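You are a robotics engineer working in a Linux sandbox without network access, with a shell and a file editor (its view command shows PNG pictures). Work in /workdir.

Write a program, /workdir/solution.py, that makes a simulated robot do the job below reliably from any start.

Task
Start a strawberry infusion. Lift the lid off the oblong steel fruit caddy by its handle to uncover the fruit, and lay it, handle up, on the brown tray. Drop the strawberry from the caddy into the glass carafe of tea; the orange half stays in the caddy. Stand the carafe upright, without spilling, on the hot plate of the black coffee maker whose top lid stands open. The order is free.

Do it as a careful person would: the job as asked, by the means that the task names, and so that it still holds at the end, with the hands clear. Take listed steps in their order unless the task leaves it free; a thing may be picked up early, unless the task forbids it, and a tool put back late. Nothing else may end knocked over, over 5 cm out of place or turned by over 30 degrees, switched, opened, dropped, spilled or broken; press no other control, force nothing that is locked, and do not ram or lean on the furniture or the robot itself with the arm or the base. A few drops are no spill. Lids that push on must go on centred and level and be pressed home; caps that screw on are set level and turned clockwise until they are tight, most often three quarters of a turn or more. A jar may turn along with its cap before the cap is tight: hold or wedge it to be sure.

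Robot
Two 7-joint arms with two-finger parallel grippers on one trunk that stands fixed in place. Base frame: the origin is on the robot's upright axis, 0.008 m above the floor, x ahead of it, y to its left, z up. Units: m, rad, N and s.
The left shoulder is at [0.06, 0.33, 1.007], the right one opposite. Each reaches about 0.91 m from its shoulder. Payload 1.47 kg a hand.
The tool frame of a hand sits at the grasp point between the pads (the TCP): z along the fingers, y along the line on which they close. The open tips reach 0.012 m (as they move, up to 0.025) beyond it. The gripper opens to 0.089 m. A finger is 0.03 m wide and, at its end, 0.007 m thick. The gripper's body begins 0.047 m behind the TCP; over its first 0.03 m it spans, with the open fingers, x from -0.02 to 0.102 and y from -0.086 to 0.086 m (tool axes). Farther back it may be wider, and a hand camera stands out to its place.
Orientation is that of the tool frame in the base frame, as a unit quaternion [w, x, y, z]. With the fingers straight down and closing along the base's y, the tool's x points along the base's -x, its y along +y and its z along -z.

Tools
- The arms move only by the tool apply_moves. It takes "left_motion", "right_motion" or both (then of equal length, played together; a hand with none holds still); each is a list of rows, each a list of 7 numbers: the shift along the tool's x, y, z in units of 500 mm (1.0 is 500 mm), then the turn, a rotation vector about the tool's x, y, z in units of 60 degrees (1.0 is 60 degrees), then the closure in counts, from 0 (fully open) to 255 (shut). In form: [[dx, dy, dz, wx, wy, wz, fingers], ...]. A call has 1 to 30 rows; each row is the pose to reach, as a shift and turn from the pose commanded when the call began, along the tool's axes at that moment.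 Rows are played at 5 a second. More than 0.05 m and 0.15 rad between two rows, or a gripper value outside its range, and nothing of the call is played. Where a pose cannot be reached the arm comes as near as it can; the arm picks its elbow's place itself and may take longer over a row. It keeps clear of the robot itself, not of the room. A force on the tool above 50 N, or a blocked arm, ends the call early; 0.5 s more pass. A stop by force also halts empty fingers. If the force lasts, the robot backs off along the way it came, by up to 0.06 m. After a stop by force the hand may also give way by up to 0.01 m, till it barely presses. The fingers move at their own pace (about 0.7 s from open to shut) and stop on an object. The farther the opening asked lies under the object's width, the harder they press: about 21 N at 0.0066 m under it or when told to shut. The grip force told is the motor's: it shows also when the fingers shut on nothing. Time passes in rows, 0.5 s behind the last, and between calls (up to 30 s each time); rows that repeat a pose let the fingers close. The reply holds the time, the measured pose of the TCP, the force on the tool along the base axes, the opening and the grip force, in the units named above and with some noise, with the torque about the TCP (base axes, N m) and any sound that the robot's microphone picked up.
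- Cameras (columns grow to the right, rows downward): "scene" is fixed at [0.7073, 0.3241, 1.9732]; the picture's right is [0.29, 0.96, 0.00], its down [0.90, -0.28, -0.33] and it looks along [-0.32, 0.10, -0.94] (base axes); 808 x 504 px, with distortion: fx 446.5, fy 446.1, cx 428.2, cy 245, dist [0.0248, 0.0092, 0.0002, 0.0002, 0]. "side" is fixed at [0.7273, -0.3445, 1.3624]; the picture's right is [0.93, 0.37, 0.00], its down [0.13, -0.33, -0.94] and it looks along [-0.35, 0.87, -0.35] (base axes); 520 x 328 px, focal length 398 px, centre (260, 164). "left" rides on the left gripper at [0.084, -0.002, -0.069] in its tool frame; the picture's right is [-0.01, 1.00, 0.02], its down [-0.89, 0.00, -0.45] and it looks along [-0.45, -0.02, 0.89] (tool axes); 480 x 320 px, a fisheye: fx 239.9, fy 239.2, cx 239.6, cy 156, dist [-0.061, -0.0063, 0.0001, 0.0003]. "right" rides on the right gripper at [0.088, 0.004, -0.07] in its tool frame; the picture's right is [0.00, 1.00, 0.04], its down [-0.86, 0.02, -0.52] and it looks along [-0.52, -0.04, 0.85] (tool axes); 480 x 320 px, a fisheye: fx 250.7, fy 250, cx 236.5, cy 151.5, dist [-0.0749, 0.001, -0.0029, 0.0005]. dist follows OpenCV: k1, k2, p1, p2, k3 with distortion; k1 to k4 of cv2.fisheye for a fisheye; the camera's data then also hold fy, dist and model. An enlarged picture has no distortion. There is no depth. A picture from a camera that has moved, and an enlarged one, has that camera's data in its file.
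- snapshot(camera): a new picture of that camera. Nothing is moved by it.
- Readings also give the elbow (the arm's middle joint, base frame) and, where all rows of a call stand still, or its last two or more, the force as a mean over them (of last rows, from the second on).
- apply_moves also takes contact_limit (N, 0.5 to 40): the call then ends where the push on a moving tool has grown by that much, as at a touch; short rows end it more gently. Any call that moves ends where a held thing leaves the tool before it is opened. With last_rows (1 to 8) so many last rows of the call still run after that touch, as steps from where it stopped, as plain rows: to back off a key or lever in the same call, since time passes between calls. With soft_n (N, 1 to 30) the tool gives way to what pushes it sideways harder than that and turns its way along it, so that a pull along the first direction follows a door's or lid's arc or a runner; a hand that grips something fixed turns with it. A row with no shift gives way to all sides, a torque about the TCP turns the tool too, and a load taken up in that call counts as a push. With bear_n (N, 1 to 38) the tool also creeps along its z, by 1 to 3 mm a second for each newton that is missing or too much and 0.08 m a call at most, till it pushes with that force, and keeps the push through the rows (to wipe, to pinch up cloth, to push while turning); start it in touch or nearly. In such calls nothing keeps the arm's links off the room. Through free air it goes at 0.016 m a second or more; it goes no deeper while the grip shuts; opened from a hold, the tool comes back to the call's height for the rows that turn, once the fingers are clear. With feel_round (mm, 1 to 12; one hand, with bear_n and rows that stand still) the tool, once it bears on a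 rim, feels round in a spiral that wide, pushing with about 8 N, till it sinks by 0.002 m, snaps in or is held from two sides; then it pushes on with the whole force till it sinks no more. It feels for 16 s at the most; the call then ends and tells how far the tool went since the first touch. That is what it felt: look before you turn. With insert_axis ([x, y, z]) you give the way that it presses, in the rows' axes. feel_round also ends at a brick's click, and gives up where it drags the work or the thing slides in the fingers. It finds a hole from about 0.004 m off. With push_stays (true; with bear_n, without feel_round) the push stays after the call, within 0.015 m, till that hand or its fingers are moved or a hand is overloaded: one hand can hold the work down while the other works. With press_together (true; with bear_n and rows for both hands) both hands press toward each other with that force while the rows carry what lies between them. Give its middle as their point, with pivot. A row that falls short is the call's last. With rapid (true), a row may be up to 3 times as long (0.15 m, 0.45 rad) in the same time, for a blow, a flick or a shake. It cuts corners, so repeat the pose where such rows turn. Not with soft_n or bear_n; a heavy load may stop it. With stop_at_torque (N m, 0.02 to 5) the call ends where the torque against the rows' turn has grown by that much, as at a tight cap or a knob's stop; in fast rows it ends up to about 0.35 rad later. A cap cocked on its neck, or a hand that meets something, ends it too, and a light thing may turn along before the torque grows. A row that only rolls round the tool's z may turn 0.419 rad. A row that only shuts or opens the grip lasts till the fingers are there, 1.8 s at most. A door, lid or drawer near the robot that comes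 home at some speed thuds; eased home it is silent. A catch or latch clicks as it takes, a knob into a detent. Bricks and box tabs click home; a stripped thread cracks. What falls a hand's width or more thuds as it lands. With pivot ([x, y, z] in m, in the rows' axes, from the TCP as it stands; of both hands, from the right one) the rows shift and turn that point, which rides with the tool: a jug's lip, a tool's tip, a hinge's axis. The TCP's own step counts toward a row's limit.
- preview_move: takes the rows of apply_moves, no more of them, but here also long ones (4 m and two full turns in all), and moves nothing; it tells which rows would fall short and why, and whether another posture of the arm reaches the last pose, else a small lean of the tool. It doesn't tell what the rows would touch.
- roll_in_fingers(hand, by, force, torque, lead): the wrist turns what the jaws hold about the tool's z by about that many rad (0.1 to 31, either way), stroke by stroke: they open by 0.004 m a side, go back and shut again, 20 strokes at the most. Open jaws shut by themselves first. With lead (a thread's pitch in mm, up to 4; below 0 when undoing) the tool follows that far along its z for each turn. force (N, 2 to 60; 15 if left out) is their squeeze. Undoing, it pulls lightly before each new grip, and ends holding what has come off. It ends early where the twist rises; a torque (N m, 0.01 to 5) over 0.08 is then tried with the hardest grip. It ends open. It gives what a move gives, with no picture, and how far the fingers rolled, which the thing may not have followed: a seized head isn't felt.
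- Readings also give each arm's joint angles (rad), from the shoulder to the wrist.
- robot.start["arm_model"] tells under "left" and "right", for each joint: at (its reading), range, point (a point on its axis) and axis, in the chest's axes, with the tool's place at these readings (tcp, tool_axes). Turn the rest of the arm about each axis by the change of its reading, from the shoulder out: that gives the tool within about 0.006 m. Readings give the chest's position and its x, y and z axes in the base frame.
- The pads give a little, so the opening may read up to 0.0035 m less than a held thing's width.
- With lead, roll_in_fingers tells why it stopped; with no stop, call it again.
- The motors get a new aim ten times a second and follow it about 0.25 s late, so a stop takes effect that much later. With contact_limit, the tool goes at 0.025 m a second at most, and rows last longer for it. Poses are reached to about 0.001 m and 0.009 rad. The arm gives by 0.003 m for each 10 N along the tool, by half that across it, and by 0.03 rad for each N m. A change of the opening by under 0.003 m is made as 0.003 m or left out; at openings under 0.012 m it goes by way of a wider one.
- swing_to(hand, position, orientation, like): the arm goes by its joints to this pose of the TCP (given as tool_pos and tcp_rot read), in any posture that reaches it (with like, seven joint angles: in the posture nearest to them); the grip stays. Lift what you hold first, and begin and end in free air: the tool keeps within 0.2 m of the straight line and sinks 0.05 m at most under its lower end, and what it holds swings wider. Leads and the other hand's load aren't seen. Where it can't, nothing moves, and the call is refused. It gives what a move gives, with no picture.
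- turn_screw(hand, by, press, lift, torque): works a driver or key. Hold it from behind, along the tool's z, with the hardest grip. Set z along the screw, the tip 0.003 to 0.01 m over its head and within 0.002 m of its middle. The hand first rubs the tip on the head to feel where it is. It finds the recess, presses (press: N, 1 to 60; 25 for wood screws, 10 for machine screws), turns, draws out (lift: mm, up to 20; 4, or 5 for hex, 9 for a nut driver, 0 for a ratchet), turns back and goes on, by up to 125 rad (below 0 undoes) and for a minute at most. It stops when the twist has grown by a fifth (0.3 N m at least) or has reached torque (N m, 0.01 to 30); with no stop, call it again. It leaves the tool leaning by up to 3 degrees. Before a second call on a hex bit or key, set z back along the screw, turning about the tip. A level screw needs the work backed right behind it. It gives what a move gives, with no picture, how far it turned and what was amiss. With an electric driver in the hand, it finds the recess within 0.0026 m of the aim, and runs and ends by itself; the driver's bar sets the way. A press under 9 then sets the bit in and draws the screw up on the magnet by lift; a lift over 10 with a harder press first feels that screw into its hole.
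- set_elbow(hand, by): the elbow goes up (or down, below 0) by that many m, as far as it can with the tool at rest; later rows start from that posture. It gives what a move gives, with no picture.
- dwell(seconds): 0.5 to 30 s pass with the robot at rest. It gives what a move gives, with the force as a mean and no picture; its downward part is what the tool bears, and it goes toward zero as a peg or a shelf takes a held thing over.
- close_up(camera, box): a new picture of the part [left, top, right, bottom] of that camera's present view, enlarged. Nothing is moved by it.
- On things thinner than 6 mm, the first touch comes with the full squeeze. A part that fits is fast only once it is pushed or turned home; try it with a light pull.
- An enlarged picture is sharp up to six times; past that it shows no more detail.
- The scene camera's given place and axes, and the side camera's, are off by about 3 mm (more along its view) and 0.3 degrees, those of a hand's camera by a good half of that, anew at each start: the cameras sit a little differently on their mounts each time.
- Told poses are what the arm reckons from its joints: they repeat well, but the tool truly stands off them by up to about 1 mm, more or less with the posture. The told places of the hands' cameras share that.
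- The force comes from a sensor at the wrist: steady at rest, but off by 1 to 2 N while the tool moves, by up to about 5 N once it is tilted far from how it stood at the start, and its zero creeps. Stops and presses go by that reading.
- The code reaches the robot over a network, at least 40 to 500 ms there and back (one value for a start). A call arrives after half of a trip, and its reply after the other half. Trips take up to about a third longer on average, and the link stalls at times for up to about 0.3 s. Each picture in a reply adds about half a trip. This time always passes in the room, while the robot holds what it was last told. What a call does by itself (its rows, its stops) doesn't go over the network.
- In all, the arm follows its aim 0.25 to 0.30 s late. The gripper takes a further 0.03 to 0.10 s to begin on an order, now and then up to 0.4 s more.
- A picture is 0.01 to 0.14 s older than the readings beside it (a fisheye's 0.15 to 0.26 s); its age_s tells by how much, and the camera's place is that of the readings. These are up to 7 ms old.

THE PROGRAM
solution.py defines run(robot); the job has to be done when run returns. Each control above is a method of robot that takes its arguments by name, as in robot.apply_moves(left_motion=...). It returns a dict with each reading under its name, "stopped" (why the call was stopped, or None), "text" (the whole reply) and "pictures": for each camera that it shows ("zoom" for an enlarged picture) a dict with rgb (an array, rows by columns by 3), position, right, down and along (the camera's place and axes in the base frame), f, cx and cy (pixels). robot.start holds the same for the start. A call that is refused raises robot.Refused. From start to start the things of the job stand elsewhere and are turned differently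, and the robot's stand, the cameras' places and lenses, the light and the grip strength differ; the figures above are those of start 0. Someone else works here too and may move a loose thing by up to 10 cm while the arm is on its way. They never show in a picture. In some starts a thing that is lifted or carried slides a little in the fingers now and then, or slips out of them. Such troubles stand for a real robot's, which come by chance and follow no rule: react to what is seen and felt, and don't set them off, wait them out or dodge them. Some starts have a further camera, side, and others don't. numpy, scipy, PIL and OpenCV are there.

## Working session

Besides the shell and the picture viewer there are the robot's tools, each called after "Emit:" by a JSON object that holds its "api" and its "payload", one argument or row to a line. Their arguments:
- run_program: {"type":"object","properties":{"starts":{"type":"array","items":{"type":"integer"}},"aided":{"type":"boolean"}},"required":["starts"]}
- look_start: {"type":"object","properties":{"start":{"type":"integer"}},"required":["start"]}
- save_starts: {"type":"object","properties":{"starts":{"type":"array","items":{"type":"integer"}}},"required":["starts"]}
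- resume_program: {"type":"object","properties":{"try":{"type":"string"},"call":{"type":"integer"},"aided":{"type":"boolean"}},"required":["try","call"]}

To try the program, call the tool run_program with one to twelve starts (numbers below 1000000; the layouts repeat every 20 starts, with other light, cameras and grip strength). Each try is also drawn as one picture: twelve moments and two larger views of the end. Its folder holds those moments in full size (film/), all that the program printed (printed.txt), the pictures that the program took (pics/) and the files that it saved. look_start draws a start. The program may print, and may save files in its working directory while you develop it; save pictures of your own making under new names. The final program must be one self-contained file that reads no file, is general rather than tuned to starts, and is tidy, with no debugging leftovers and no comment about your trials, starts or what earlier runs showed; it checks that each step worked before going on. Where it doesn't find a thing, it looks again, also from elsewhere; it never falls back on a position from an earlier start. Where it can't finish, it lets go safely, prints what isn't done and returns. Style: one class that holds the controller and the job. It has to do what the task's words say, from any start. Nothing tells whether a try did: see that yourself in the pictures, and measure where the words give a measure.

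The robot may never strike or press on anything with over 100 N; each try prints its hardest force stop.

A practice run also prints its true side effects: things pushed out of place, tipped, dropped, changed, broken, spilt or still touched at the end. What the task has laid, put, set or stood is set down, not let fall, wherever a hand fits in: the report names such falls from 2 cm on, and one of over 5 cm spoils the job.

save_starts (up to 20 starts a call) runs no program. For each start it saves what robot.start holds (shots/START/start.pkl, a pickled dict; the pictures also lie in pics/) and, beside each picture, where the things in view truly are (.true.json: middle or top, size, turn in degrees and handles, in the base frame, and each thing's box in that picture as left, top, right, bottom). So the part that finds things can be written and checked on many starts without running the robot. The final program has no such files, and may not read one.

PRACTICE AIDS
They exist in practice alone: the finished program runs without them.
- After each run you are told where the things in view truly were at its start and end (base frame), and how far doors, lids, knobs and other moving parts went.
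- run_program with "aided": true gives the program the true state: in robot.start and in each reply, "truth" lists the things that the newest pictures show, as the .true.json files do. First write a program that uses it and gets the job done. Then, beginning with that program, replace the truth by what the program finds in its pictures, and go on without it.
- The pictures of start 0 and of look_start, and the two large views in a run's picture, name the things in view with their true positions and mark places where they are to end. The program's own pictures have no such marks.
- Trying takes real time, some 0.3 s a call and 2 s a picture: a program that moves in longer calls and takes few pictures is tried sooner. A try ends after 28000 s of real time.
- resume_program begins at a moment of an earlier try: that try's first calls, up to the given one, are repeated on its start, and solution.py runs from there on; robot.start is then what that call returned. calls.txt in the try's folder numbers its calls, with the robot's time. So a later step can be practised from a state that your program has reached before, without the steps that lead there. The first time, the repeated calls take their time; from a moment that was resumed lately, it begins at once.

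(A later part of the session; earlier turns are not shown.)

```bash
cd /workdir && ls . src dev runs && wc -l src/* dev/*.py && cat src/1_head.py src/3_core.py
```

```text
.:
dev
pics
runs
shots
solution.py
src
start0

dev:
aided.py
aided2.py
core0.py
e1.py
e2.py
e3.py
e4.py
e5.py
lib.py
mont.py
show.py
trace.py

runs:
002_start11
002_start4
003_start7
004_start7
005_start7
006_start27
006_start47
007_start4
008_start0
008_start4
009_start0
009_start18
009_start4

src:
1_head.py
3_core.py
4_see.py
6_job.py
   52 src/1_head.py
  304 src/3_core.py
   70 src/4_see.py
  278 src/6_job.py
    9 dev/aided.py
   34 dev/aided2.py
   75 dev/core0.py
   20 dev/e1.py
   31 dev/e2.py
   21 dev/e3.py
   35 dev/e4.py
   38 dev/e5.py
   61 dev/lib.py
   20 dev/mont.py
    8 dev/show.py
   24 dev/trace.py
 1080 total
"""Start a strawberry infusion with a two-armed robot.

The caddy's lid is laid on the tray, the strawberry is dropped into the carafe,
and the carafe is stood on the hot plate of the coffee maker with the open top.

Lengths are in metres and angles in radians, in the base frame.  The place of a
thing is (x, y, z of its foot, yaw).  A tool pose is a position and a rotation
matrix; most helpers take whole batches of them.
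"""
import itertools

import cv2
import numpy as np
from scipy.spatial.transform import Rotation

X, Y, UP = np.eye(3)
DEG = np.pi / 180


class Infusion:
    """The controller of both arms and the job that they do."""

    HANDS = {"left": 1, "right": -1}
    OPEN = 0.0889                # widest opening of the fingers
    WORKTOP = 0.86               # height at which the counter is first looked for
    PLATE_HEIGHT = 0.034         # hot plate over the foot of its coffee maker
    CADDY_HEIGHT = 0.100
    CADDY_FLOOR = 0.004
    TRAY_FLOOR = 0.008
    LID_HALF = np.array([0.0885, 0.158])
    TRAY_HALF = np.array([0.150, 0.210])
    LID_BAR = 0.0315             # middle of the lid's handle over the lid's foot
    RIM_HEIGHT = 0.134           # of the carafe
    RIM_RADIUS = 0.0495

    # What the hands keep clear of, as upright prisms in each thing's own frame:
    # (middle x, half x, half y, corner radius, foot, top, flare, wall if hollow).
    MAKER_SOLIDS = [(0, .080, .074, .025, 0, .034, 0, 0), (-.088, .012, .010, 0, 0, .025, 0, 0),
                    (0, .017, .017, .017, .174, .258, .58, 0), (0, .066, .066, .066, .258, .29, 0, 0),
                    (.135, .063, .062, .010, 0, .290, 0, 0)]
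    SOLIDS = {
        "maker": MAKER_SOLIDS + [(.22, .04, .075, 0, .28, .57, 0, 0)],
        "shut maker": MAKER_SOLIDS + [(.046, .14, .075, .03, .28, .315, 0, 0)],
        "carafe": [(0, .043, .043, .043, 0, .100, 0, .022), (0, .043, .043, .043, 0, .134, 0, .009),
                   (.083, .033, .007, .007, .033, .128, 0, 0)],
        "caddy": [(0, .066, .129, .020, 0, .100, .06, .020)],
        "lid": [(0, .0885, .158, 0, 0, .006, 0, 0), (0, .004, .048, .004, 0, .037, 0, 0)],
        "tray": [(0, .150, .210, .030, 0, .018, 0, 0)],
        "orange": [(0, .037, .037, .037, 0, .036, -.4, 0)],
        "beyond": [(0, .240, .250, 0, 0, .300, 0, 0)],
    }

    def __init__(self, robot):
        self.robot = robot
        self.readings = dict(robot.start)
        self.arms = robot.start["arm_model"]
        self.chest = np.array(robot.start["chest position"])
        self.cameras = robot.start["pictures"]
        self.mounts = {hand: self.mount(hand) for hand in self.HANDS}
        self.opening = dict.fromkeys(self.HANDS, self.OPEN)
        self.resting = set()
        self.random = np.random.default_rng(0)
        self.outlines = self.draw_outlines()
        self.scene_shift = np.zeros(3)
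        self.counter = self.WORKTOP
        self.places = {}
        self.fixtures = []
        self.load = None
        scene = self.cameras["scene"]
        self.middle = scene["position"] + scene["along"] * (
            (self.counter - scene["position"][2]) / scene["along"][2])

    # ------------------------------------------------------------------ geometry

    @staticmethod
    def heading(angle):
        return np.stack([np.cos(angle), np.sin(angle), np.zeros(np.shape(angle))], -1)

    @staticmethod
    def wrap(angle, period=2 * np.pi):
        return (angle + period / 2) % period - period / 2

    @staticmethod
    def unit(vector):
        return vector / (np.linalg.norm(vector, axis=-1, keepdims=True) + 1e-12)

    @staticmethod
    def turn(axis, angle):
        """Rotation matrices about one axis."""
        cross = np.cross(np.eye(3), axis / np.linalg.norm(axis))
        angle = np.asarray(angle, float)[..., None, None]
        return np.eye(3) + np.sin(angle) * cross + (1 - np.cos(angle)) * (cross @ cross)

    @staticmethod
    def choices(*options):
        """Every combination of the options, as one array for each of them."""
        return np.array(list(itertools.product(*options)), float).T

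    def aim(self, yaw, lean=0.0, toward=0.0):
        """Fingers down with the camera at `yaw`, then leaning to point toward a bearing."""
        return (self.turn(UP, toward) @ self.turn(Y, -np.asarray(lean))
                @ self.turn(UP, yaw - toward) @ np.diag([1.0, -1.0, -1.0]))

    def to_world(self, place, points):
        return place[:3] + points @ self.turn(UP, place[3]).T

    def to_local(self, place, points):
        return (points - place[:3]) @ self.turn(UP, place[3])

    def shoulder(self, hand):
        return self.chest + self.arms[hand]["point"][0]

    def bearing(self, hand, point):
        offset = point[..., :3] - self.shoulder(hand)
        return np.arctan2(offset[..., 1], offset[..., 0])

    def nearest_hand(self, point):
        return min(self.HANDS, key=lambda hand: np.linalg.norm(point[:3] - self.shoulder(hand)))

    # ------------------------------------------------------------------ planning

    def chain(self, hand, joints):
        """Tool positions, tool axes, joint points and joint axes for rows of joint angles."""
        arm = self.arms[hand]
        rot = np.tile(np.eye(3), (len(joints), 1, 1))
        shift = self.chest
        points, axes = [], []
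        for angle, zero, point, axis in zip(joints.T, arm["at"], arm["point"], arm["axis"]):
            points.append(rot @ point + shift)
            axes.append(rot @ axis)
            rot = rot @ self.turn(np.array(axis), angle - zero)
            shift = points[-1] - rot @ point
        return (rot @ arm["tcp"] + shift, rot @ np.transpose(arm["tool_axes"]),
                np.stack(points, 1), np.stack(axes, 1))

    def posture(self, hand, pos, rot):
        """Elbow-up joint angles for tool poses, and their strain (over 1: out of reach)."""
        joints = np.tile([0, 0.2, 0, 1.6, 0, 1.2, 0], (len(pos), 1))
        joints[:, 0] = self.arms[hand]["axis"][0][2] * self.bearing(hand, pos - 0.25 * rot[..., 2])
        _, now, _, axes = self.chain(hand, joints)
        joints[:, 6] = np.arctan2((np.cross(now[..., 0], rot[..., 0]) * axes[:, 6]).sum(1),
                                  (now[..., 0] * rot[..., 0]).sum(1))
        free = [0, 1, 3, 4, 5, 6]
        for _ in range(20):
            tcp, now, points, axes = self.chain(hand, joints)
            twist = Rotation.from_matrix(rot @ now.swapaxes(1, 2)).as_rotvec()
            error = np.hstack([pos - tcp, 0.3 * twist])
            rates = np.concatenate([np.cross(axes, tcp[:, None] - points), 0.3 * axes], 2)[:, free]
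            step = np.linalg.solve(rates @ rates.swapaxes(1, 2) + 1e-4 * np.eye(6),
                                   rates @ error[..., None])[..., 0]
            joints[:, free] += step / np.maximum(1, np.abs(step).max(1, keepdims=True) / 0.4)
        joints[:, 6] = self.wrap(joints[:, 6])
        strain = 1e3 * np.linalg.norm(error, axis=1)
        for joint, easy, limit in ((0, 2.4, 2.9), (0, -2.4, -2.9), (1, -1.3, -1.9), (3, 1.0, 0.6),
                                   (3, 2.55, 2.92), (4, 1.4, 2.6), (4, -1.4, -2.6), (5, 0.6, 0.22),
                                   (5, 2.5, 2.9), (6, 2.55, 2.92), (6, -2.55, -2.92)):
            strain = np.maximum(strain, (joints[:, joint] - easy) / (limit - easy))
        return joints, strain

    def hand_points(self, hand, opening):
        """Points on the outside of a hand, in its tool frame."""
        half, tip = opening / 2, self.finger_reach(opening)
        knuckle = np.array([.007, np.interp(opening, [0, .054, .089], [.052, .075, .086]),
                            np.interp(opening, [0, .054, .089], [-.038, -.052, -.066])])
        joint = np.array([.014, half + .020, tip - .046])
        corners = [(.016, half, tip), (.016, half + .007, tip), (.011, half + .014, tip - .009),
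                   (.016, half + .011, tip - .022), (.016, half + .014, tip - .036),
                   joint, (joint + knuckle) / 2, knuckle]
        for back in (.047, .062, .08, .10, .125, .15, .19):
            depth = np.interp(back, [.047, .15], [.024, .039])
            width = np.interp(back, [.047, .06, .11, .15], [.046, .051, .050, .043])
            corners += [(depth, 0.3 * width, -back), (0.6 * depth, width, -back)]
        body = np.array(corners)[:, None] * [(1, 1, 1), (1, -1, 1), (-1, 1, 1), (-1, -1, 1)]
        lens = self.mounts[hand]["position"]
        extras = np.array([(-.058, 0, -.079), (-.043, 0, -.079), (-.058, 0, -.118), (.06, 0, -.095),
                           lens + (-.009, 0, -.008), lens + (.011, 0, .006),
                           lens + (.022, 0, -.013), lens + (.004, 0, -.027)])
        return np.vstack([body.reshape(-1, 3), extras + .016 * Y, extras - .016 * Y])

    @staticmethod
    def finger_reach(opening):
        """How far the fingertips stand beyond the tool's grasp point."""
        return np.interp(opening, [0, .02, .04, .054, .07, .089], [.0243, .025, .024, .022, .0185, .012])

    def clearance(self, points, ignore=()):
        """Distance from points to the counter or to the nearest thing that is known."""
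        nearest = points[..., 2] - self.counter + ("counter" in ignore)
        for kind, place in [*self.places.items(), *self.fixtures]:
            if kind in ignore or kind not in self.SOLIDS:
                continue
            x, y, z = np.moveaxis(self.to_local(place, points).astype(np.float32), -1, 0)
            for middle, half_x, half_y, radius, foot, top, flare, wall in self.SOLIDS[kind]:
                dx, dy = np.abs(x - middle) - half_x + radius, np.abs(y) - half_y + radius
                side = (np.hypot(np.maximum(dx, 0), np.maximum(dy, 0)) - radius
                        + np.minimum(np.maximum(dx, dy), 0) - flare * (np.clip(z, foot, top) - foot))
                if wall:
                    side = np.abs(side - wall / 2) - wall / 2
                nearest = np.minimum(nearest, np.maximum(side, np.maximum(foot - z, z - top)))
        return nearest

    def arm_clearance(self, hand, joints, opening, ignore=()):
        """Distance from the hand and the arm to the room, for rows of joint angles."""
        pos, rot, points, _ = self.chain(hand, joints)
        shell = pos[:, None] + self.hand_points(hand, opening) @ rot.swapaxes(1, 2)
        elbow, wrist = points[:, 3], points[:, 5]
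        links = np.stack([pos - 0.247 * rot[..., 2]]
                         + [wrist + part * (elbow - wrist) for part in np.linspace(0, 1, 5)], 1)
        return np.minimum(self.clearance(shell, ignore).min(1),
                          self.clearance(links, ignore).min(1) - 0.055)

    def effort(self, hand, pos, rot, opening, margin, ignore=()):
        """Cost of ways given as (way, step) arrays of poses; infinite where one won't do."""
        ways, steps = pos.shape[:2]
        rot = np.broadcast_to(rot, (ways, steps, 3, 3))
        joints, strain = self.posture(hand, pos.reshape(-1, 3), rot.reshape(-1, 3, 3))
        joints, strain = joints.reshape(ways, steps, 7), strain.reshape(ways, steps).max(1)
        able = (strain <= 1) & (np.abs(np.diff(joints, axis=1)) < 2.5).all((1, 2))
        cost = np.full(ways, np.inf)
        if able.any():
            room = self.arm_clearance(hand, joints[able].reshape(-1, 7), opening, ignore)
            room = room.reshape(-1, steps).min(1)
            travel = np.abs(joints[able, 0] - self.joints(hand)).max(1)
            travel += np.abs(np.diff(joints[able], axis=1)).max(2).sum(1)
            cost[able] = np.where(room < margin, np.inf, strain[able] ** 2 + 0.04 * travel
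                                  + (margin / np.maximum(room, margin)) ** 2)
        return cost

    @staticmethod
    def ranked(cost, what, count=1):
        """Indices of the cheapest choices."""
        order = [index for index in np.argsort(cost)[:count] if np.isfinite(cost[index])]
        if not order:
            raise RuntimeError(f"there is no clear way {what}")
        return order

    # ------------------------------------------------------------------ moving

    def call(self, control, **arguments):
        reply = getattr(self.robot, control)(**arguments)
        self.readings.update(reply)
        return reply

    def pose(self, hand):
        w, x, y, z = self.readings[f"{hand}_tcp_rot"]
        return np.array(self.readings[f"{hand}_tool_pos"]), Rotation.from_quat([x, y, z, w]).as_matrix()

    def joints(self, hand):
        return np.array(self.readings[f"{hand}_joint angles"])

    def gap(self, hand):
        return self.readings[f"{hand}_finger_gap"]

    def steady_force(self, hand):
        return np.array(self.call("dwell", seconds=0.6)[f"{hand}_contact_force"])

    def rows(self, hand, poses):
        """Poses as rows of a move that begins at the hand's present pose."""
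        start, axes = self.pose(hand)
        closure = int(np.clip(round(255 * (1 - self.opening[hand] / self.OPEN)), 0, 255))
        return [((pos - start) @ axes / 0.5).tolist()
                + (Rotation.from_matrix(axes.T @ rot).as_rotvec() / (60 * DEG)).tolist() + [closure]
                for pos, rot in poses]

    def in_reach(self, hand, poses):
        reply = self.robot.preview_move(**{f"{hand}_motion": self.rows(hand, poses)})
        return "fall short" not in reply["text"]

    def move(self, hand, way, speed=0.15, spin=0.6, **limits):
        """Go along straight lines through the poses; tell whether the last one was reached."""
        pos, rot = self.pose(hand)
        steps = []
        for goal, goal_rot in way:
            twist = Rotation.from_matrix(rot.T @ goal_rot).as_rotvec()
            seconds = max(np.linalg.norm(goal - pos) / speed, np.linalg.norm(twist) / spin)
            for part in np.linspace(0, 1, int(5 * seconds) + 2)[1:]:
                steps.append((pos + part * (goal - pos),
                              rot @ Rotation.from_rotvec(part * twist).as_matrix()))
            pos, rot = goal, goal_rot
        self.resting.discard(hand)
        for first in range(0, len(steps), 30):
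            batch = steps[first:first + 30]
            reply = self.call("apply_moves", **{f"{hand}_motion": self.rows(hand, batch)}, **limits)
            pos, rot = self.pose(hand)
            if (reply["stopped"] or np.linalg.norm(pos - batch[-1][0]) > 0.012
                    or Rotation.from_matrix(rot.T @ batch[-1][1]).magnitude() > 0.028):
                return False
        return True

    def set_fingers(self, hand, opening):
        self.opening[hand] = opening
        self.call("apply_moves", **{f"{hand}_motion": self.rows(hand, [self.pose(hand)])})

    def back_off(self, hand, distance):
        """Draw the hand back along its fingers."""
        pos, rot = self.pose(hand)
        self.move(hand, [(pos - distance * rot[:, 2], rot)], speed=0.08)

    def swing(self, hand, pos, rot, joints):
        x, y, z, w = Rotation.from_matrix(rot).as_quat().tolist()
        try:
            reply = self.call("swing_to", hand=hand, position=pos.tolist(),
                              orientation=[w, x, y, z], like=joints.tolist())
        except self.robot.Refused:
            return False
        self.resting.discard(hand)
        return not reply["stopped"]

    def stand_offs(self, hand, pos, rot):
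        """Places with free air round the hand that a straight line joins to a pose."""
        inward = -self.heading(self.bearing(hand, pos))
        shifts = [0 * UP] + [size * way for size in (0.04, 0.08, 0.14, 0.22) for way in
                             (-rot[:, 2], UP, self.unit(UP + inward), inward)]
        lines = pos + np.linspace(0, 1, 6)[:, None] * np.array(shifts)[:, None]
        joints, strain = self.posture(hand, lines.reshape(-1, 3), np.tile(rot, (lines.size // 3, 1, 1)))
        room = self.arm_clearance(hand, joints, self.opening[hand]).reshape(-1, 6)
        fine = (strain[5::6] <= 1) & (room.min(1) >= min(room[0, 0], 0.02) - 0.002) & (room[:, 5] > 0.02)
        return list(zip(lines[fine, 5], joints[5::6][fine]))

    def travel(self, hand, pos, rot):
        """Take a hand through free air to a pose, ending in the elbow-up posture."""
        start, axes = self.pose(hand)
        exits = [(start, self.joints(hand))] + [
            choice for choice in self.stand_offs(hand, start, axes) if (choice[0] != start).any()]
        routes = sorted(itertools.product(exits, self.stand_offs(hand, pos, rot)), key=lambda route:
                        np.linalg.norm(route[0][0] - start) + np.linalg.norm(route[1][0] - pos))
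        for (out, first), (entry, last) in routes:
            if self.arm_clearance(hand, np.linspace(first, last, 25), self.opening[hand]).min() > 0.02:
                return ((np.allclose(out, start) or self.move(hand, [(out, axes)]))
                        and self.swing(hand, entry, rot, last)
                        and (np.allclose(entry, pos) or self.move(hand, [(pos, rot)])))
        return False

    def rest(self, hand):
        """Put an arm out of the way of the work, the other arm and the scene camera."""
        if hand in self.resting:
            return
        poses = []
        for aside in (90 * DEG, 35 * DEG):
            angle = self.bearing(hand, self.middle) + self.HANDS[hand] * aside
            poses.append((self.shoulder(hand) + 0.3 * self.heading(angle) + 0.25 * UP, self.aim(angle)))
        if self.travel(hand, *poses[0]) or (self.travel(hand, *poses[1]) and self.travel(hand, *poses[0])):
            self.resting.add(hand)

    def go_to(self, hand, pos, rot, opening=None):
        """Bring a hand to the work, with the other arm out of its way."""
        self.rest("left" if hand == "right" else "right")
        if opening is not None and opening < self.opening[hand]:
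            self.set_fingers(hand, opening)
        if not self.travel(hand, pos, rot):
            angle = self.bearing(hand, pos)
            halfway = self.shoulder(hand) + 0.33 * self.heading(angle) + 0.25 * UP
            if not (self.travel(hand, halfway, self.aim(angle)) and self.travel(hand, pos, rot)):
                raise RuntimeError(f"the {hand} arm cannot get to the work")
        if opening is not None and opening > self.opening[hand]:
            self.set_fingers(hand, opening)
```

```bash
cd /workdir && cat src/4_see.py src/6_job.py
```

```text
    # ------------------------------------------------------------------ cameras

    def mount(self, hand):
        """Place and axes of a hand's camera in its tool frame."""
        pos, rot = self.pose(hand)
        camera = self.cameras[hand]
        mount = {key: camera[key] @ rot for key in ("right", "down", "along")}
        return {**mount, "position": (camera["position"] - pos) @ rot}

    @staticmethod
    def project(view, points):
        """Pixel columns and rows at which points show in a view."""
        offset = points - view["position"]
        x, y, depth = (offset @ view[key] for key in ("right", "down", "along"))
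        k = view.get("dist")
        if view.get("model") == "fisheye":
            radius = np.hypot(x, y) + 1e-12
            angle = np.arctan2(radius, depth)
            scale = angle * np.polyval([k[3], k[2], k[1], k[0], 1], angle ** 2) / radius
        else:
            scale = 1 / np.maximum(depth, 1e-3)
            if k is not None:
                scale = scale * np.polyval([k[4], k[1], k[0], 1], (x * x + y * y) * scale ** 2)
        return np.stack([view["cx"] - 0.5 + view["f"] * x * scale,
                         view["cy"] - 0.5 + view.get("fy", view["f"]) * y * scale], -1)

    def picture(self, camera, middle=None, radius=0.0):
        """A new picture; with `middle`, an enlarged one of the ball of `radius` round it."""
        view = self.cameras[camera]
        if camera in self.HANDS:
            self.call("dwell", seconds=0.5)
            pos, rot = self.pose(camera)
            view = {**view, **{key: rot @ value for key, value in self.mounts[camera].items()}}
            view["position"] = view["position"] + pos
        box = np.zeros(4, int)
        if middle is not None:
            centre = self.project(view, middle)
            reach = radius / np.linalg.norm(middle - view["position"])
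            if view.get("model") == "fisheye":
                reach = np.arctan(reach * 2 ** 0.5) / 2 ** 0.5
            reach *= view["f"]
            size = view["rgb"].shape[1::-1]
            box = np.clip([centre - reach, centre + reach], 0, size).astype(int).ravel()
        if min(box[2:] - box[:2]) > 20:
            view = self.call("close_up", camera=camera, box=box.tolist())["pictures"]["zoom"]
        else:
            view = self.call("snapshot", camera=camera)["pictures"][camera]
        return {**view, "position": view["position"] + self.scene_shift * (camera == "scene")}

    def look(self, hand, middle, radius, toward, pitches, distance, ignore=()):
        """Two pictures of a spot, taken by a hand's camera from different sides."""
        mount = self.mounts[hand]
        sight = self.unit(mount["along"] - 0.17 * mount["down"])
        across = self.unit(np.cross(sight, X))
        to_tool = np.array([np.cross(across, sight), across, sight])
        pitch, aside, roll, far = self.choices(pitches, (0, -25 * DEG, 25 * DEG),
                                               np.arange(-180, 180, 30) * DEG, (1, 1.25))
        frames = (self.aim(toward + aside, pitch, toward + aside)[:, None]
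                  @ self.turn(X + 0.4 * Y, [-15 * DEG, 15 * DEG]) @ self.turn(UP, roll)[:, None])
        rot = frames @ to_tool
        pos = middle - distance * far[:, None, None] * frames[..., 2] - rot @ mount["position"]
        cost = self.effort(hand, pos, rot, self.OPEN, 0.035, ignore)
        cost += 2 * np.abs(pitch - pitches[0]) + 0.5 * np.abs(aside) + 2 * far + 0.05 * np.abs(roll)
        best, = self.ranked(cost, "to look closely")
        views = []
        for pose in zip(pos[best], rot[best]):
            self.go_to(hand, *pose, self.OPEN)
            views.append(self.picture(hand, middle, radius))
        return views

    # ------------------------------------------------------------------ handling

    def riding(self, places, grip, grip_rot):
        """Tool poses that hold a thing in one grip at each of its places."""
        turns = self.turn(UP, places[..., 3])
        return places[..., :3] + (turns @ grip[..., None])[..., 0], turns @ grip_rot

    @staticmethod
    def with_approach(pos, rot, distance):
        """Ways that also begin and end a little back along the fingers."""
        back = pos - distance * rot[..., 2]
        return (np.concatenate([back[:, :1], pos, back[:, -1:]], 1),
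                np.concatenate([rot[:, :1], rot, rot[:, -1:]], 1))

    def take_handle(self, hand, kind, way, opening, thickness):
        """Grip a handle at the second pose of a way; tell whether it is in the fingers."""
        self.go_to(hand, *way[0], opening)
        if not self.in_reach(hand, way[1:-1]) or not self.still_there(hand, kind):
            return False
        if self.move(hand, way[1:2], speed=0.025, contact_limit=7):
            self.set_fingers(hand, 0)
            if abs(self.gap(hand) - thickness) < 0.004:
                self.load = (hand, kind, self.gap(hand))
                return True
        self.release(hand, opening)
        return False

    def holding(self):
        hand, _, width = self.load
        return abs(self.gap(hand) - width) < 0.003

    def set_down(self, hand, pos, rot, force):
        """Lower a held thing until it is borne; tell whether that was at the expected height."""
        for _ in range(3):
            self.move(hand, [(pos - 0.010 * UP, rot)], speed=0.012, contact_limit=force)
            if abs(self.pose(hand)[0][2] - pos[2]) < 0.008:
                return True
            if self.steady_force(hand)[2] > force:
                break
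        return False

    def release(self, hand, opening):
        self.set_fingers(hand, opening)
        self.load = None
        self.back_off(hand, 0.06)

    # ------------------------------------------------------------------ the lid

    def lid_track(self, short):
        """Places of the lid, low over all that is in its way, to `short` of the tray's middle."""
        lid, tray = self.places["lid"], self.places["tray"]
        x, y, _ = self.to_local(tray, lid[:3])
        yaw = lid[3] + self.wrap(tray[3] - lid[3], np.pi)
        flat = [(x, y, 0), (x, y / 2, 0)] + [(along, 0, 0) for along in np.linspace(x, -short, 12)]
        track = np.c_[self.to_world(tray, np.array(flat)), [lid[3], (lid[3] + yaw) / 2] + 12 * [yaw]]
        sheet = (self.choices(np.linspace(-1, 1, 7), np.linspace(-1, 1, 12), [0]).T
                 * np.r_[self.LID_HALF, 0])
        lifts = np.arange(0.03, 0.2, 0.005)
        points = np.array([self.to_world(place, sheet) for place in track])
        free = self.clearance(points + lifts[:, None, None, None] * UP, ("lid",)).min(2) > 0.019
        need = np.pad(lifts[free.argmax(0)], 1)
        track[:, 2] += np.max([need[:-2], need[1:-1], need[2:]], 0)
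        track[:3, 2] = np.maximum(track[:3, 2], lid[2] + 0.02)
        ends = np.tile(track[-1], (2, 1))
        ends[:, 2] = self.counter + self.TRAY_FLOOR + np.array([0.014, 0])
        return np.vstack([lid, track, ends])

    def plan_lid(self, hand):
        """A way from the lid's handle to the tray, with the least lean that reaches there."""
        shorts = np.array([0, 0.01, 0.02, 0.03])
        tracks = np.array([self.lid_track(short) for short in shorts])
        which, lean, side = self.choices(range(4), np.arange(0, 43, 3) * DEG, (-90 * DEG, 90 * DEG))
        outward = np.pi * (np.cos(tracks[0, -1, 3] - self.bearing(hand, tracks[0, -1])) < 0)
        grip_rot = self.aim(side, lean, outward)
        depth = np.minimum(0.019, (0.024 - 0.02 * np.sin(lean)) / np.cos(lean))
        grip = self.LID_BAR * UP - (self.finger_reach(0.02) - depth)[:, None] * grip_rot[..., 2]
        pos, rot = self.with_approach(
            *self.riding(tracks[which.astype(int)], grip[:, None], grip_rot[:, None]), 0.05)
        cost = self.effort(hand, pos, rot, 0.026, 0.005, ("lid", "tray", "counter"))
        best, = self.ranked(cost + 0.15 * which + 0.5 * lean ** 2, "to take the lid to the tray")
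        return list(zip(pos[best], rot[best]))

    def lay_lid(self):
        """One attempt at moving the lid to the tray; tell whether it lies there."""
        tray = self.sight("tray").copy()
        hand = self.nearest_hand(tray)
        self.locate(hand, "lid")
        way = self.plan_lid(hand)
        if not self.take_handle(hand, "lid", way, 0.026, 0.008):
            return False
        self.move(hand, way[2:5], speed=0.08)
        self.note('lid held')
        self.move(hand, way[5:-2], speed=0.12)
        self.note('lid low')
        print('set', self.set_down(hand, *way[-2], 4))
        self.release(hand, 0.026)
        self.still_there(hand, "lid")
        return True

    # ------------------------------------------------------------------ the carafe

    def carafe_lift(self, tracks):
        """Tracks of the carafe raised just clear of the counter, the maker's base and its plate."""
        distance = np.linalg.norm(tracks[..., :2] - self.places["maker"][:2], axis=-1)
        over_plate = np.interp(distance, [.075, .10, .15, .19], [.003, .018, .018, -.018])
        raised = tracks.copy()
        raised[..., 2] = self.counter + self.PLATE_HEIGHT + over_plate
        return raised

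    def carafe_room(self, places, ignore=()):
        """How far the carafe would be from other things at each of the places."""
        ring = self.heading(np.arange(0, 360, 30) * DEG)
        shell = np.vstack([.065 * ring + .045 * UP, .058 * ring + .085 * UP, .05 * ring + .134 * UP,
                           [(.105, 0, .04), (.115, 0, .08), (.10, 0, .125)]])
        points = places[..., None, :3] + shell @ self.turn(UP, places[..., 3]).swapaxes(-1, -2)
        return self.clearance(points, ("carafe", "counter", *ignore)).min(-1)

    def carry_effort(self, hand, tracks, grip, grip_rot):
        """Cost and tool poses of carrying the carafe along tracks, from standing to standing."""
        places = np.concatenate([tracks[:, :1], self.carafe_lift(tracks), tracks[:, -1:]], 1)
        pos, rot = self.with_approach(*self.riding(places, grip, grip_rot), 0.055)
        cost = self.effort(hand, pos, rot, 0.04, 0.008, ("carafe",))
        room = self.carafe_room(places, ("maker",))
        cost[room.min(1) < np.minimum(room[:, 0] - 0.004, 0.015)] = np.inf
        return cost, pos, rot

    def plan_docking(self, hand, starts):
        """For each start, the cost and the way of sliding the carafe onto the hot plate."""
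        maker = self.places["maker"]
        asides = np.array([-45, -30, -15, 0, 15, 30, 45]) * DEG
        tracks = []
        for start, aside in itertools.product(starts, asides):
            yaw = start[3] + self.wrap(maker[3] + np.pi + aside - start[3])
            lane = self.heading(maker[3] + np.pi + aside / 2)
            entry = min(0.19, np.linalg.norm(start[:2] - maker[:2]))
            inward = [np.r_[maker[:3] + self.PLATE_HEIGHT * UP + distance * lane, yaw]
                      for distance in (max(entry, 0.15), 0.15, 0.10, 0.075, 0)]
            tracks.append([*np.linspace(start, inward[0], 4), *inward[1:]])
        cost, pos, rot = self.carry_effort(hand, np.array(tracks), np.array([0.084, 0, 0.119]),
                                           self.aim(0, 35 * DEG, np.pi))
        cost = cost.reshape(len(starts), -1) + 0.3 * asides ** 2
        best = cost.argmin(1) + len(asides) * np.arange(len(starts))
        return cost.min(1), [list(zip(pos[index], rot[index])) for index in best]

    def plan_staging(self, hand, dropper):
        """A way to stand the carafe before the maker, ready to dock and in the dropper's reach."""
        start, maker = self.places["carafe"], self.places["maker"]
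        distance, aside, yaw = self.choices((0.19, 0.23), np.array([-10, 10, 30]) * DEG,
                                            np.arange(-180, 180, 20) * DEG)
        front = maker[3] + np.pi
        stages = np.c_[maker[:3] + distance[:, None] * self.heading(front + aside), front + yaw]
        worth = np.full(len(stages), 5.0)
        facing = np.abs(yaw) < 90 * DEG
        worth[facing] = np.minimum(self.plan_docking(hand, stages[facing])[0], 5)
        worth += 0.2 * np.abs(yaw) + 100 * np.maximum(0.04 - self.carafe_room(stages), 0)
        worth += 20 * np.maximum(np.linalg.norm(stages[:, :2] - self.shoulder(dropper)[:2], axis=1) - 0.76, 0)
        which, loop, side, lean = self.choices(range(len(stages)), (0, 1), (0, np.pi),
                                               np.array([0, 7, 14, 21]) * DEG)
        ends = stages[which.astype(int)]
        swivel = self.wrap(ends[:, 3] - start[3])
        swivel -= loop * 2 * np.pi * np.sign(swivel)
        ends[:, 3] = start[3] + swivel
        keep = np.abs(swivel) < 230 * DEG
        grip_rot = self.aim(side, lean, self.bearing(hand, start) - start[3])[keep]
        grip = np.outer(0.072 + 0.018 * np.abs(grip_rot[:, 0, 2]), X) + 0.127 * UP
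        cost, pos, rot = self.carry_effort(hand, np.linspace(start, ends[keep], 7, axis=1),
                                           grip[:, None], grip_rot[:, None])
        best, = self.ranked(cost + (worth[which.astype(int)] + 3 * lean)[keep], "to turn the carafe")
        print('stage', (which[keep][best], swivel[keep][best]/DEG, side[keep][best], lean[keep][best]/DEG), cost[best], worth[int(which[keep][best])], self.to_local(maker, ends[keep][best][:3]))
        return list(zip(pos[best], rot[best])), ends[keep][best]

    def stage_carafe(self, hand, dropper):
        """Turn and shift the carafe by its handle, gripped from above."""
        way, stage = self.plan_staging(hand, dropper)
        if not self.take_handle(hand, "carafe", way, 0.04, 0.0137):
            return
        self.note('carafe top gripped')
        self.move(hand, way[2:3], speed=0.03)
        self.note('carafe top held')
        self.move(hand, way[3:-2], speed=0.08, spin=0.5)
        self.note('carafe top held')
        print('set', self.set_down(hand, *way[-2], 8))
        self.release(hand, 0.04)
        self.places["carafe"] = stage

    def stand_carafe(self):
        """One attempt at standing the carafe on the hot plate; tell whether it stands there."""
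        hand = self.nearest_hand(self.places["maker"])
        carafe = self.locate(hand, "carafe")
        (cost,), (way,) = self.plan_docking(hand, [carafe])
        print('dock cost', cost)
        if cost > 1.3:
            self.stage_carafe(hand, hand)
            return False
        if not self.take_handle(hand, "carafe", way, 0.04, 0.0137):
            return False
        self.note('carafe gripped')
        self.move(hand, way[2:3], speed=0.03)
        self.note('carafe held')
        self.move(hand, way[3:-5], speed=0.08, spin=0.5)
        self.note('carafe held')
        print('in', self.move(hand, way[-5:-2], speed=0.025, contact_limit=8))
        self.note('carafe in')
        self.probe(hand, way)
        print('set', self.set_down(hand, *way[-2], 8))
        self.release(hand, 0.04)
        self.still_there(hand, "carafe")
        return True

    # ------------------------------------------------------------------ the strawberry

    def plan_pick(self, hand, berry):
        """Cost, way and opening for taking the strawberry from above without touching anything."""
        middle, radii, long_axis = berry
        yaw, lean, toward = self.choices(np.arange(0, 360, 15) * DEG, np.arange(4, 30, 6) * DEG,
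                                         self.bearing(hand, middle) + np.arange(0, 360, 45) * DEG)
        rot = self.aim(yaw, lean, toward)
        opening = 2 * radii[0] + 0.012
        askew, sideways = np.abs(rot[..., 1] @ self.heading(long_axis)), np.abs(rot[:, 2, 1])
        droop = 0.016 * np.abs(rot[:, 2, 0]) + (opening / 2 + 0.007) * sideways
        depth = (radii[2] - 0.003 - droop) / np.cos(lean)
        grip = middle - (self.finger_reach(0.03) - depth)[:, None] * rot[..., 2]
        near = grip - 0.03 * rot[..., 2]
        pos = np.stack([near + 0.10 * UP, near + 0.03 * UP, near, grip], 1)
        cost = self.effort(hand, pos, rot[:, None], opening, 0.002, ("counter",))
        cost += 0.4 * askew ** 2 + 150 * np.maximum(0.009 - depth, 0)
        best = cost.argmin()
        print('pick', hand, cost[best], np.array([yaw[best], lean[best], toward[best]]) / DEG, depth[best], askew[best])
        return cost[best], [(point, rot[best]) for point in pos[best]], opening

    def plan_drop(self, hand, start, held):
        """A way from a pose to where the strawberry, `held` in the tool frame, is at the mouth."""
        mouth = self.places["carafe"][:3] + self.RIM_HEIGHT * UP
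        toward, side, lean, height = self.choices(
            self.bearing(hand, mouth) + np.arange(-90, 91, 30) * DEG, (0, np.pi),
            np.arange(0, 56, 11) * DEG, (-0.005, 0.005, 0.02))
        rot = self.aim(toward + side, lean, toward)
        low = mouth + height[:, None] * UP - rot @ held
        pos = np.stack([np.broadcast_to(start[0], low.shape), low + (0.07 - height[:, None]) * UP, low], 1)
        rot = np.stack([np.broadcast_to(start[1], rot.shape), rot, rot], 1)
        cost = self.effort(hand, pos, rot, 0.046, 0.003) + 8 * height + 0.3 * lean
        cost[(rot[:, 0, :, 0] * rot[:, 1, :, 0]).sum(1) < -0.5] = np.inf
        best, = self.ranked(cost, "to the carafe's mouth")
        print('drop', cost[best], lean[best] / DEG, height[best])
        return list(zip(pos[best], rot[best]))[1:]

    def drop_strawberry(self):
        berry = self.find_strawberry()
        carafe = self.sight("carafe")
        picks = {hand: self.plan_pick(hand, berry) for hand in self.HANDS}
        too_far = {hand: np.linalg.norm((carafe[:3] - self.shoulder(hand))[:2]) > 0.85 for hand in picks}
        hand = min(picks, key=lambda name: picks[name][0] + 1.5 * too_far[name])
        cost, way, opening = picks[hand]
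        if too_far[hand]:
            carrier = self.nearest_hand(carafe)
            self.locate(carrier, "carafe")
            self.stage_carafe(carrier, hand)
        held = (berry[0] - way[-1][0]) @ way[-1][1]
        hover, low = self.plan_drop(hand, way[0], held)
        self.go_to(hand, *way[0], opening)
        self.note('berry above', hand)
        self.move(hand, way[1:2], speed=0.08)
        self.note('berry near', hand)
        print('down', self.move(hand, way[2:], speed=0.025, contact_limit=4))
        while self.opening[hand] > 0.02 and self.readings[f"{hand}_gripper_force"] < 2:
            self.set_fingers(hand, min(self.opening[hand] - 0.0032, 2 * berry[1][0] + 0.002))
        self.load = (hand, "strawberry", self.gap(hand))
        self.move(hand, way[-2::-1], speed=0.08)
        self.note('berry held')
        self.move(hand, [(way[0][0] + 0.04 * UP, way[0][1]), hover])
        self.note('berry hover')
        print('low', self.move(hand, [low], speed=0.025, contact_limit=4))
        self.note('berry low')
        self.set_fingers(hand, 0.046)
        self.load = None
        self.move(hand, [hover], speed=0.08)
        self.note('berry dropped', hand)
        return True
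```

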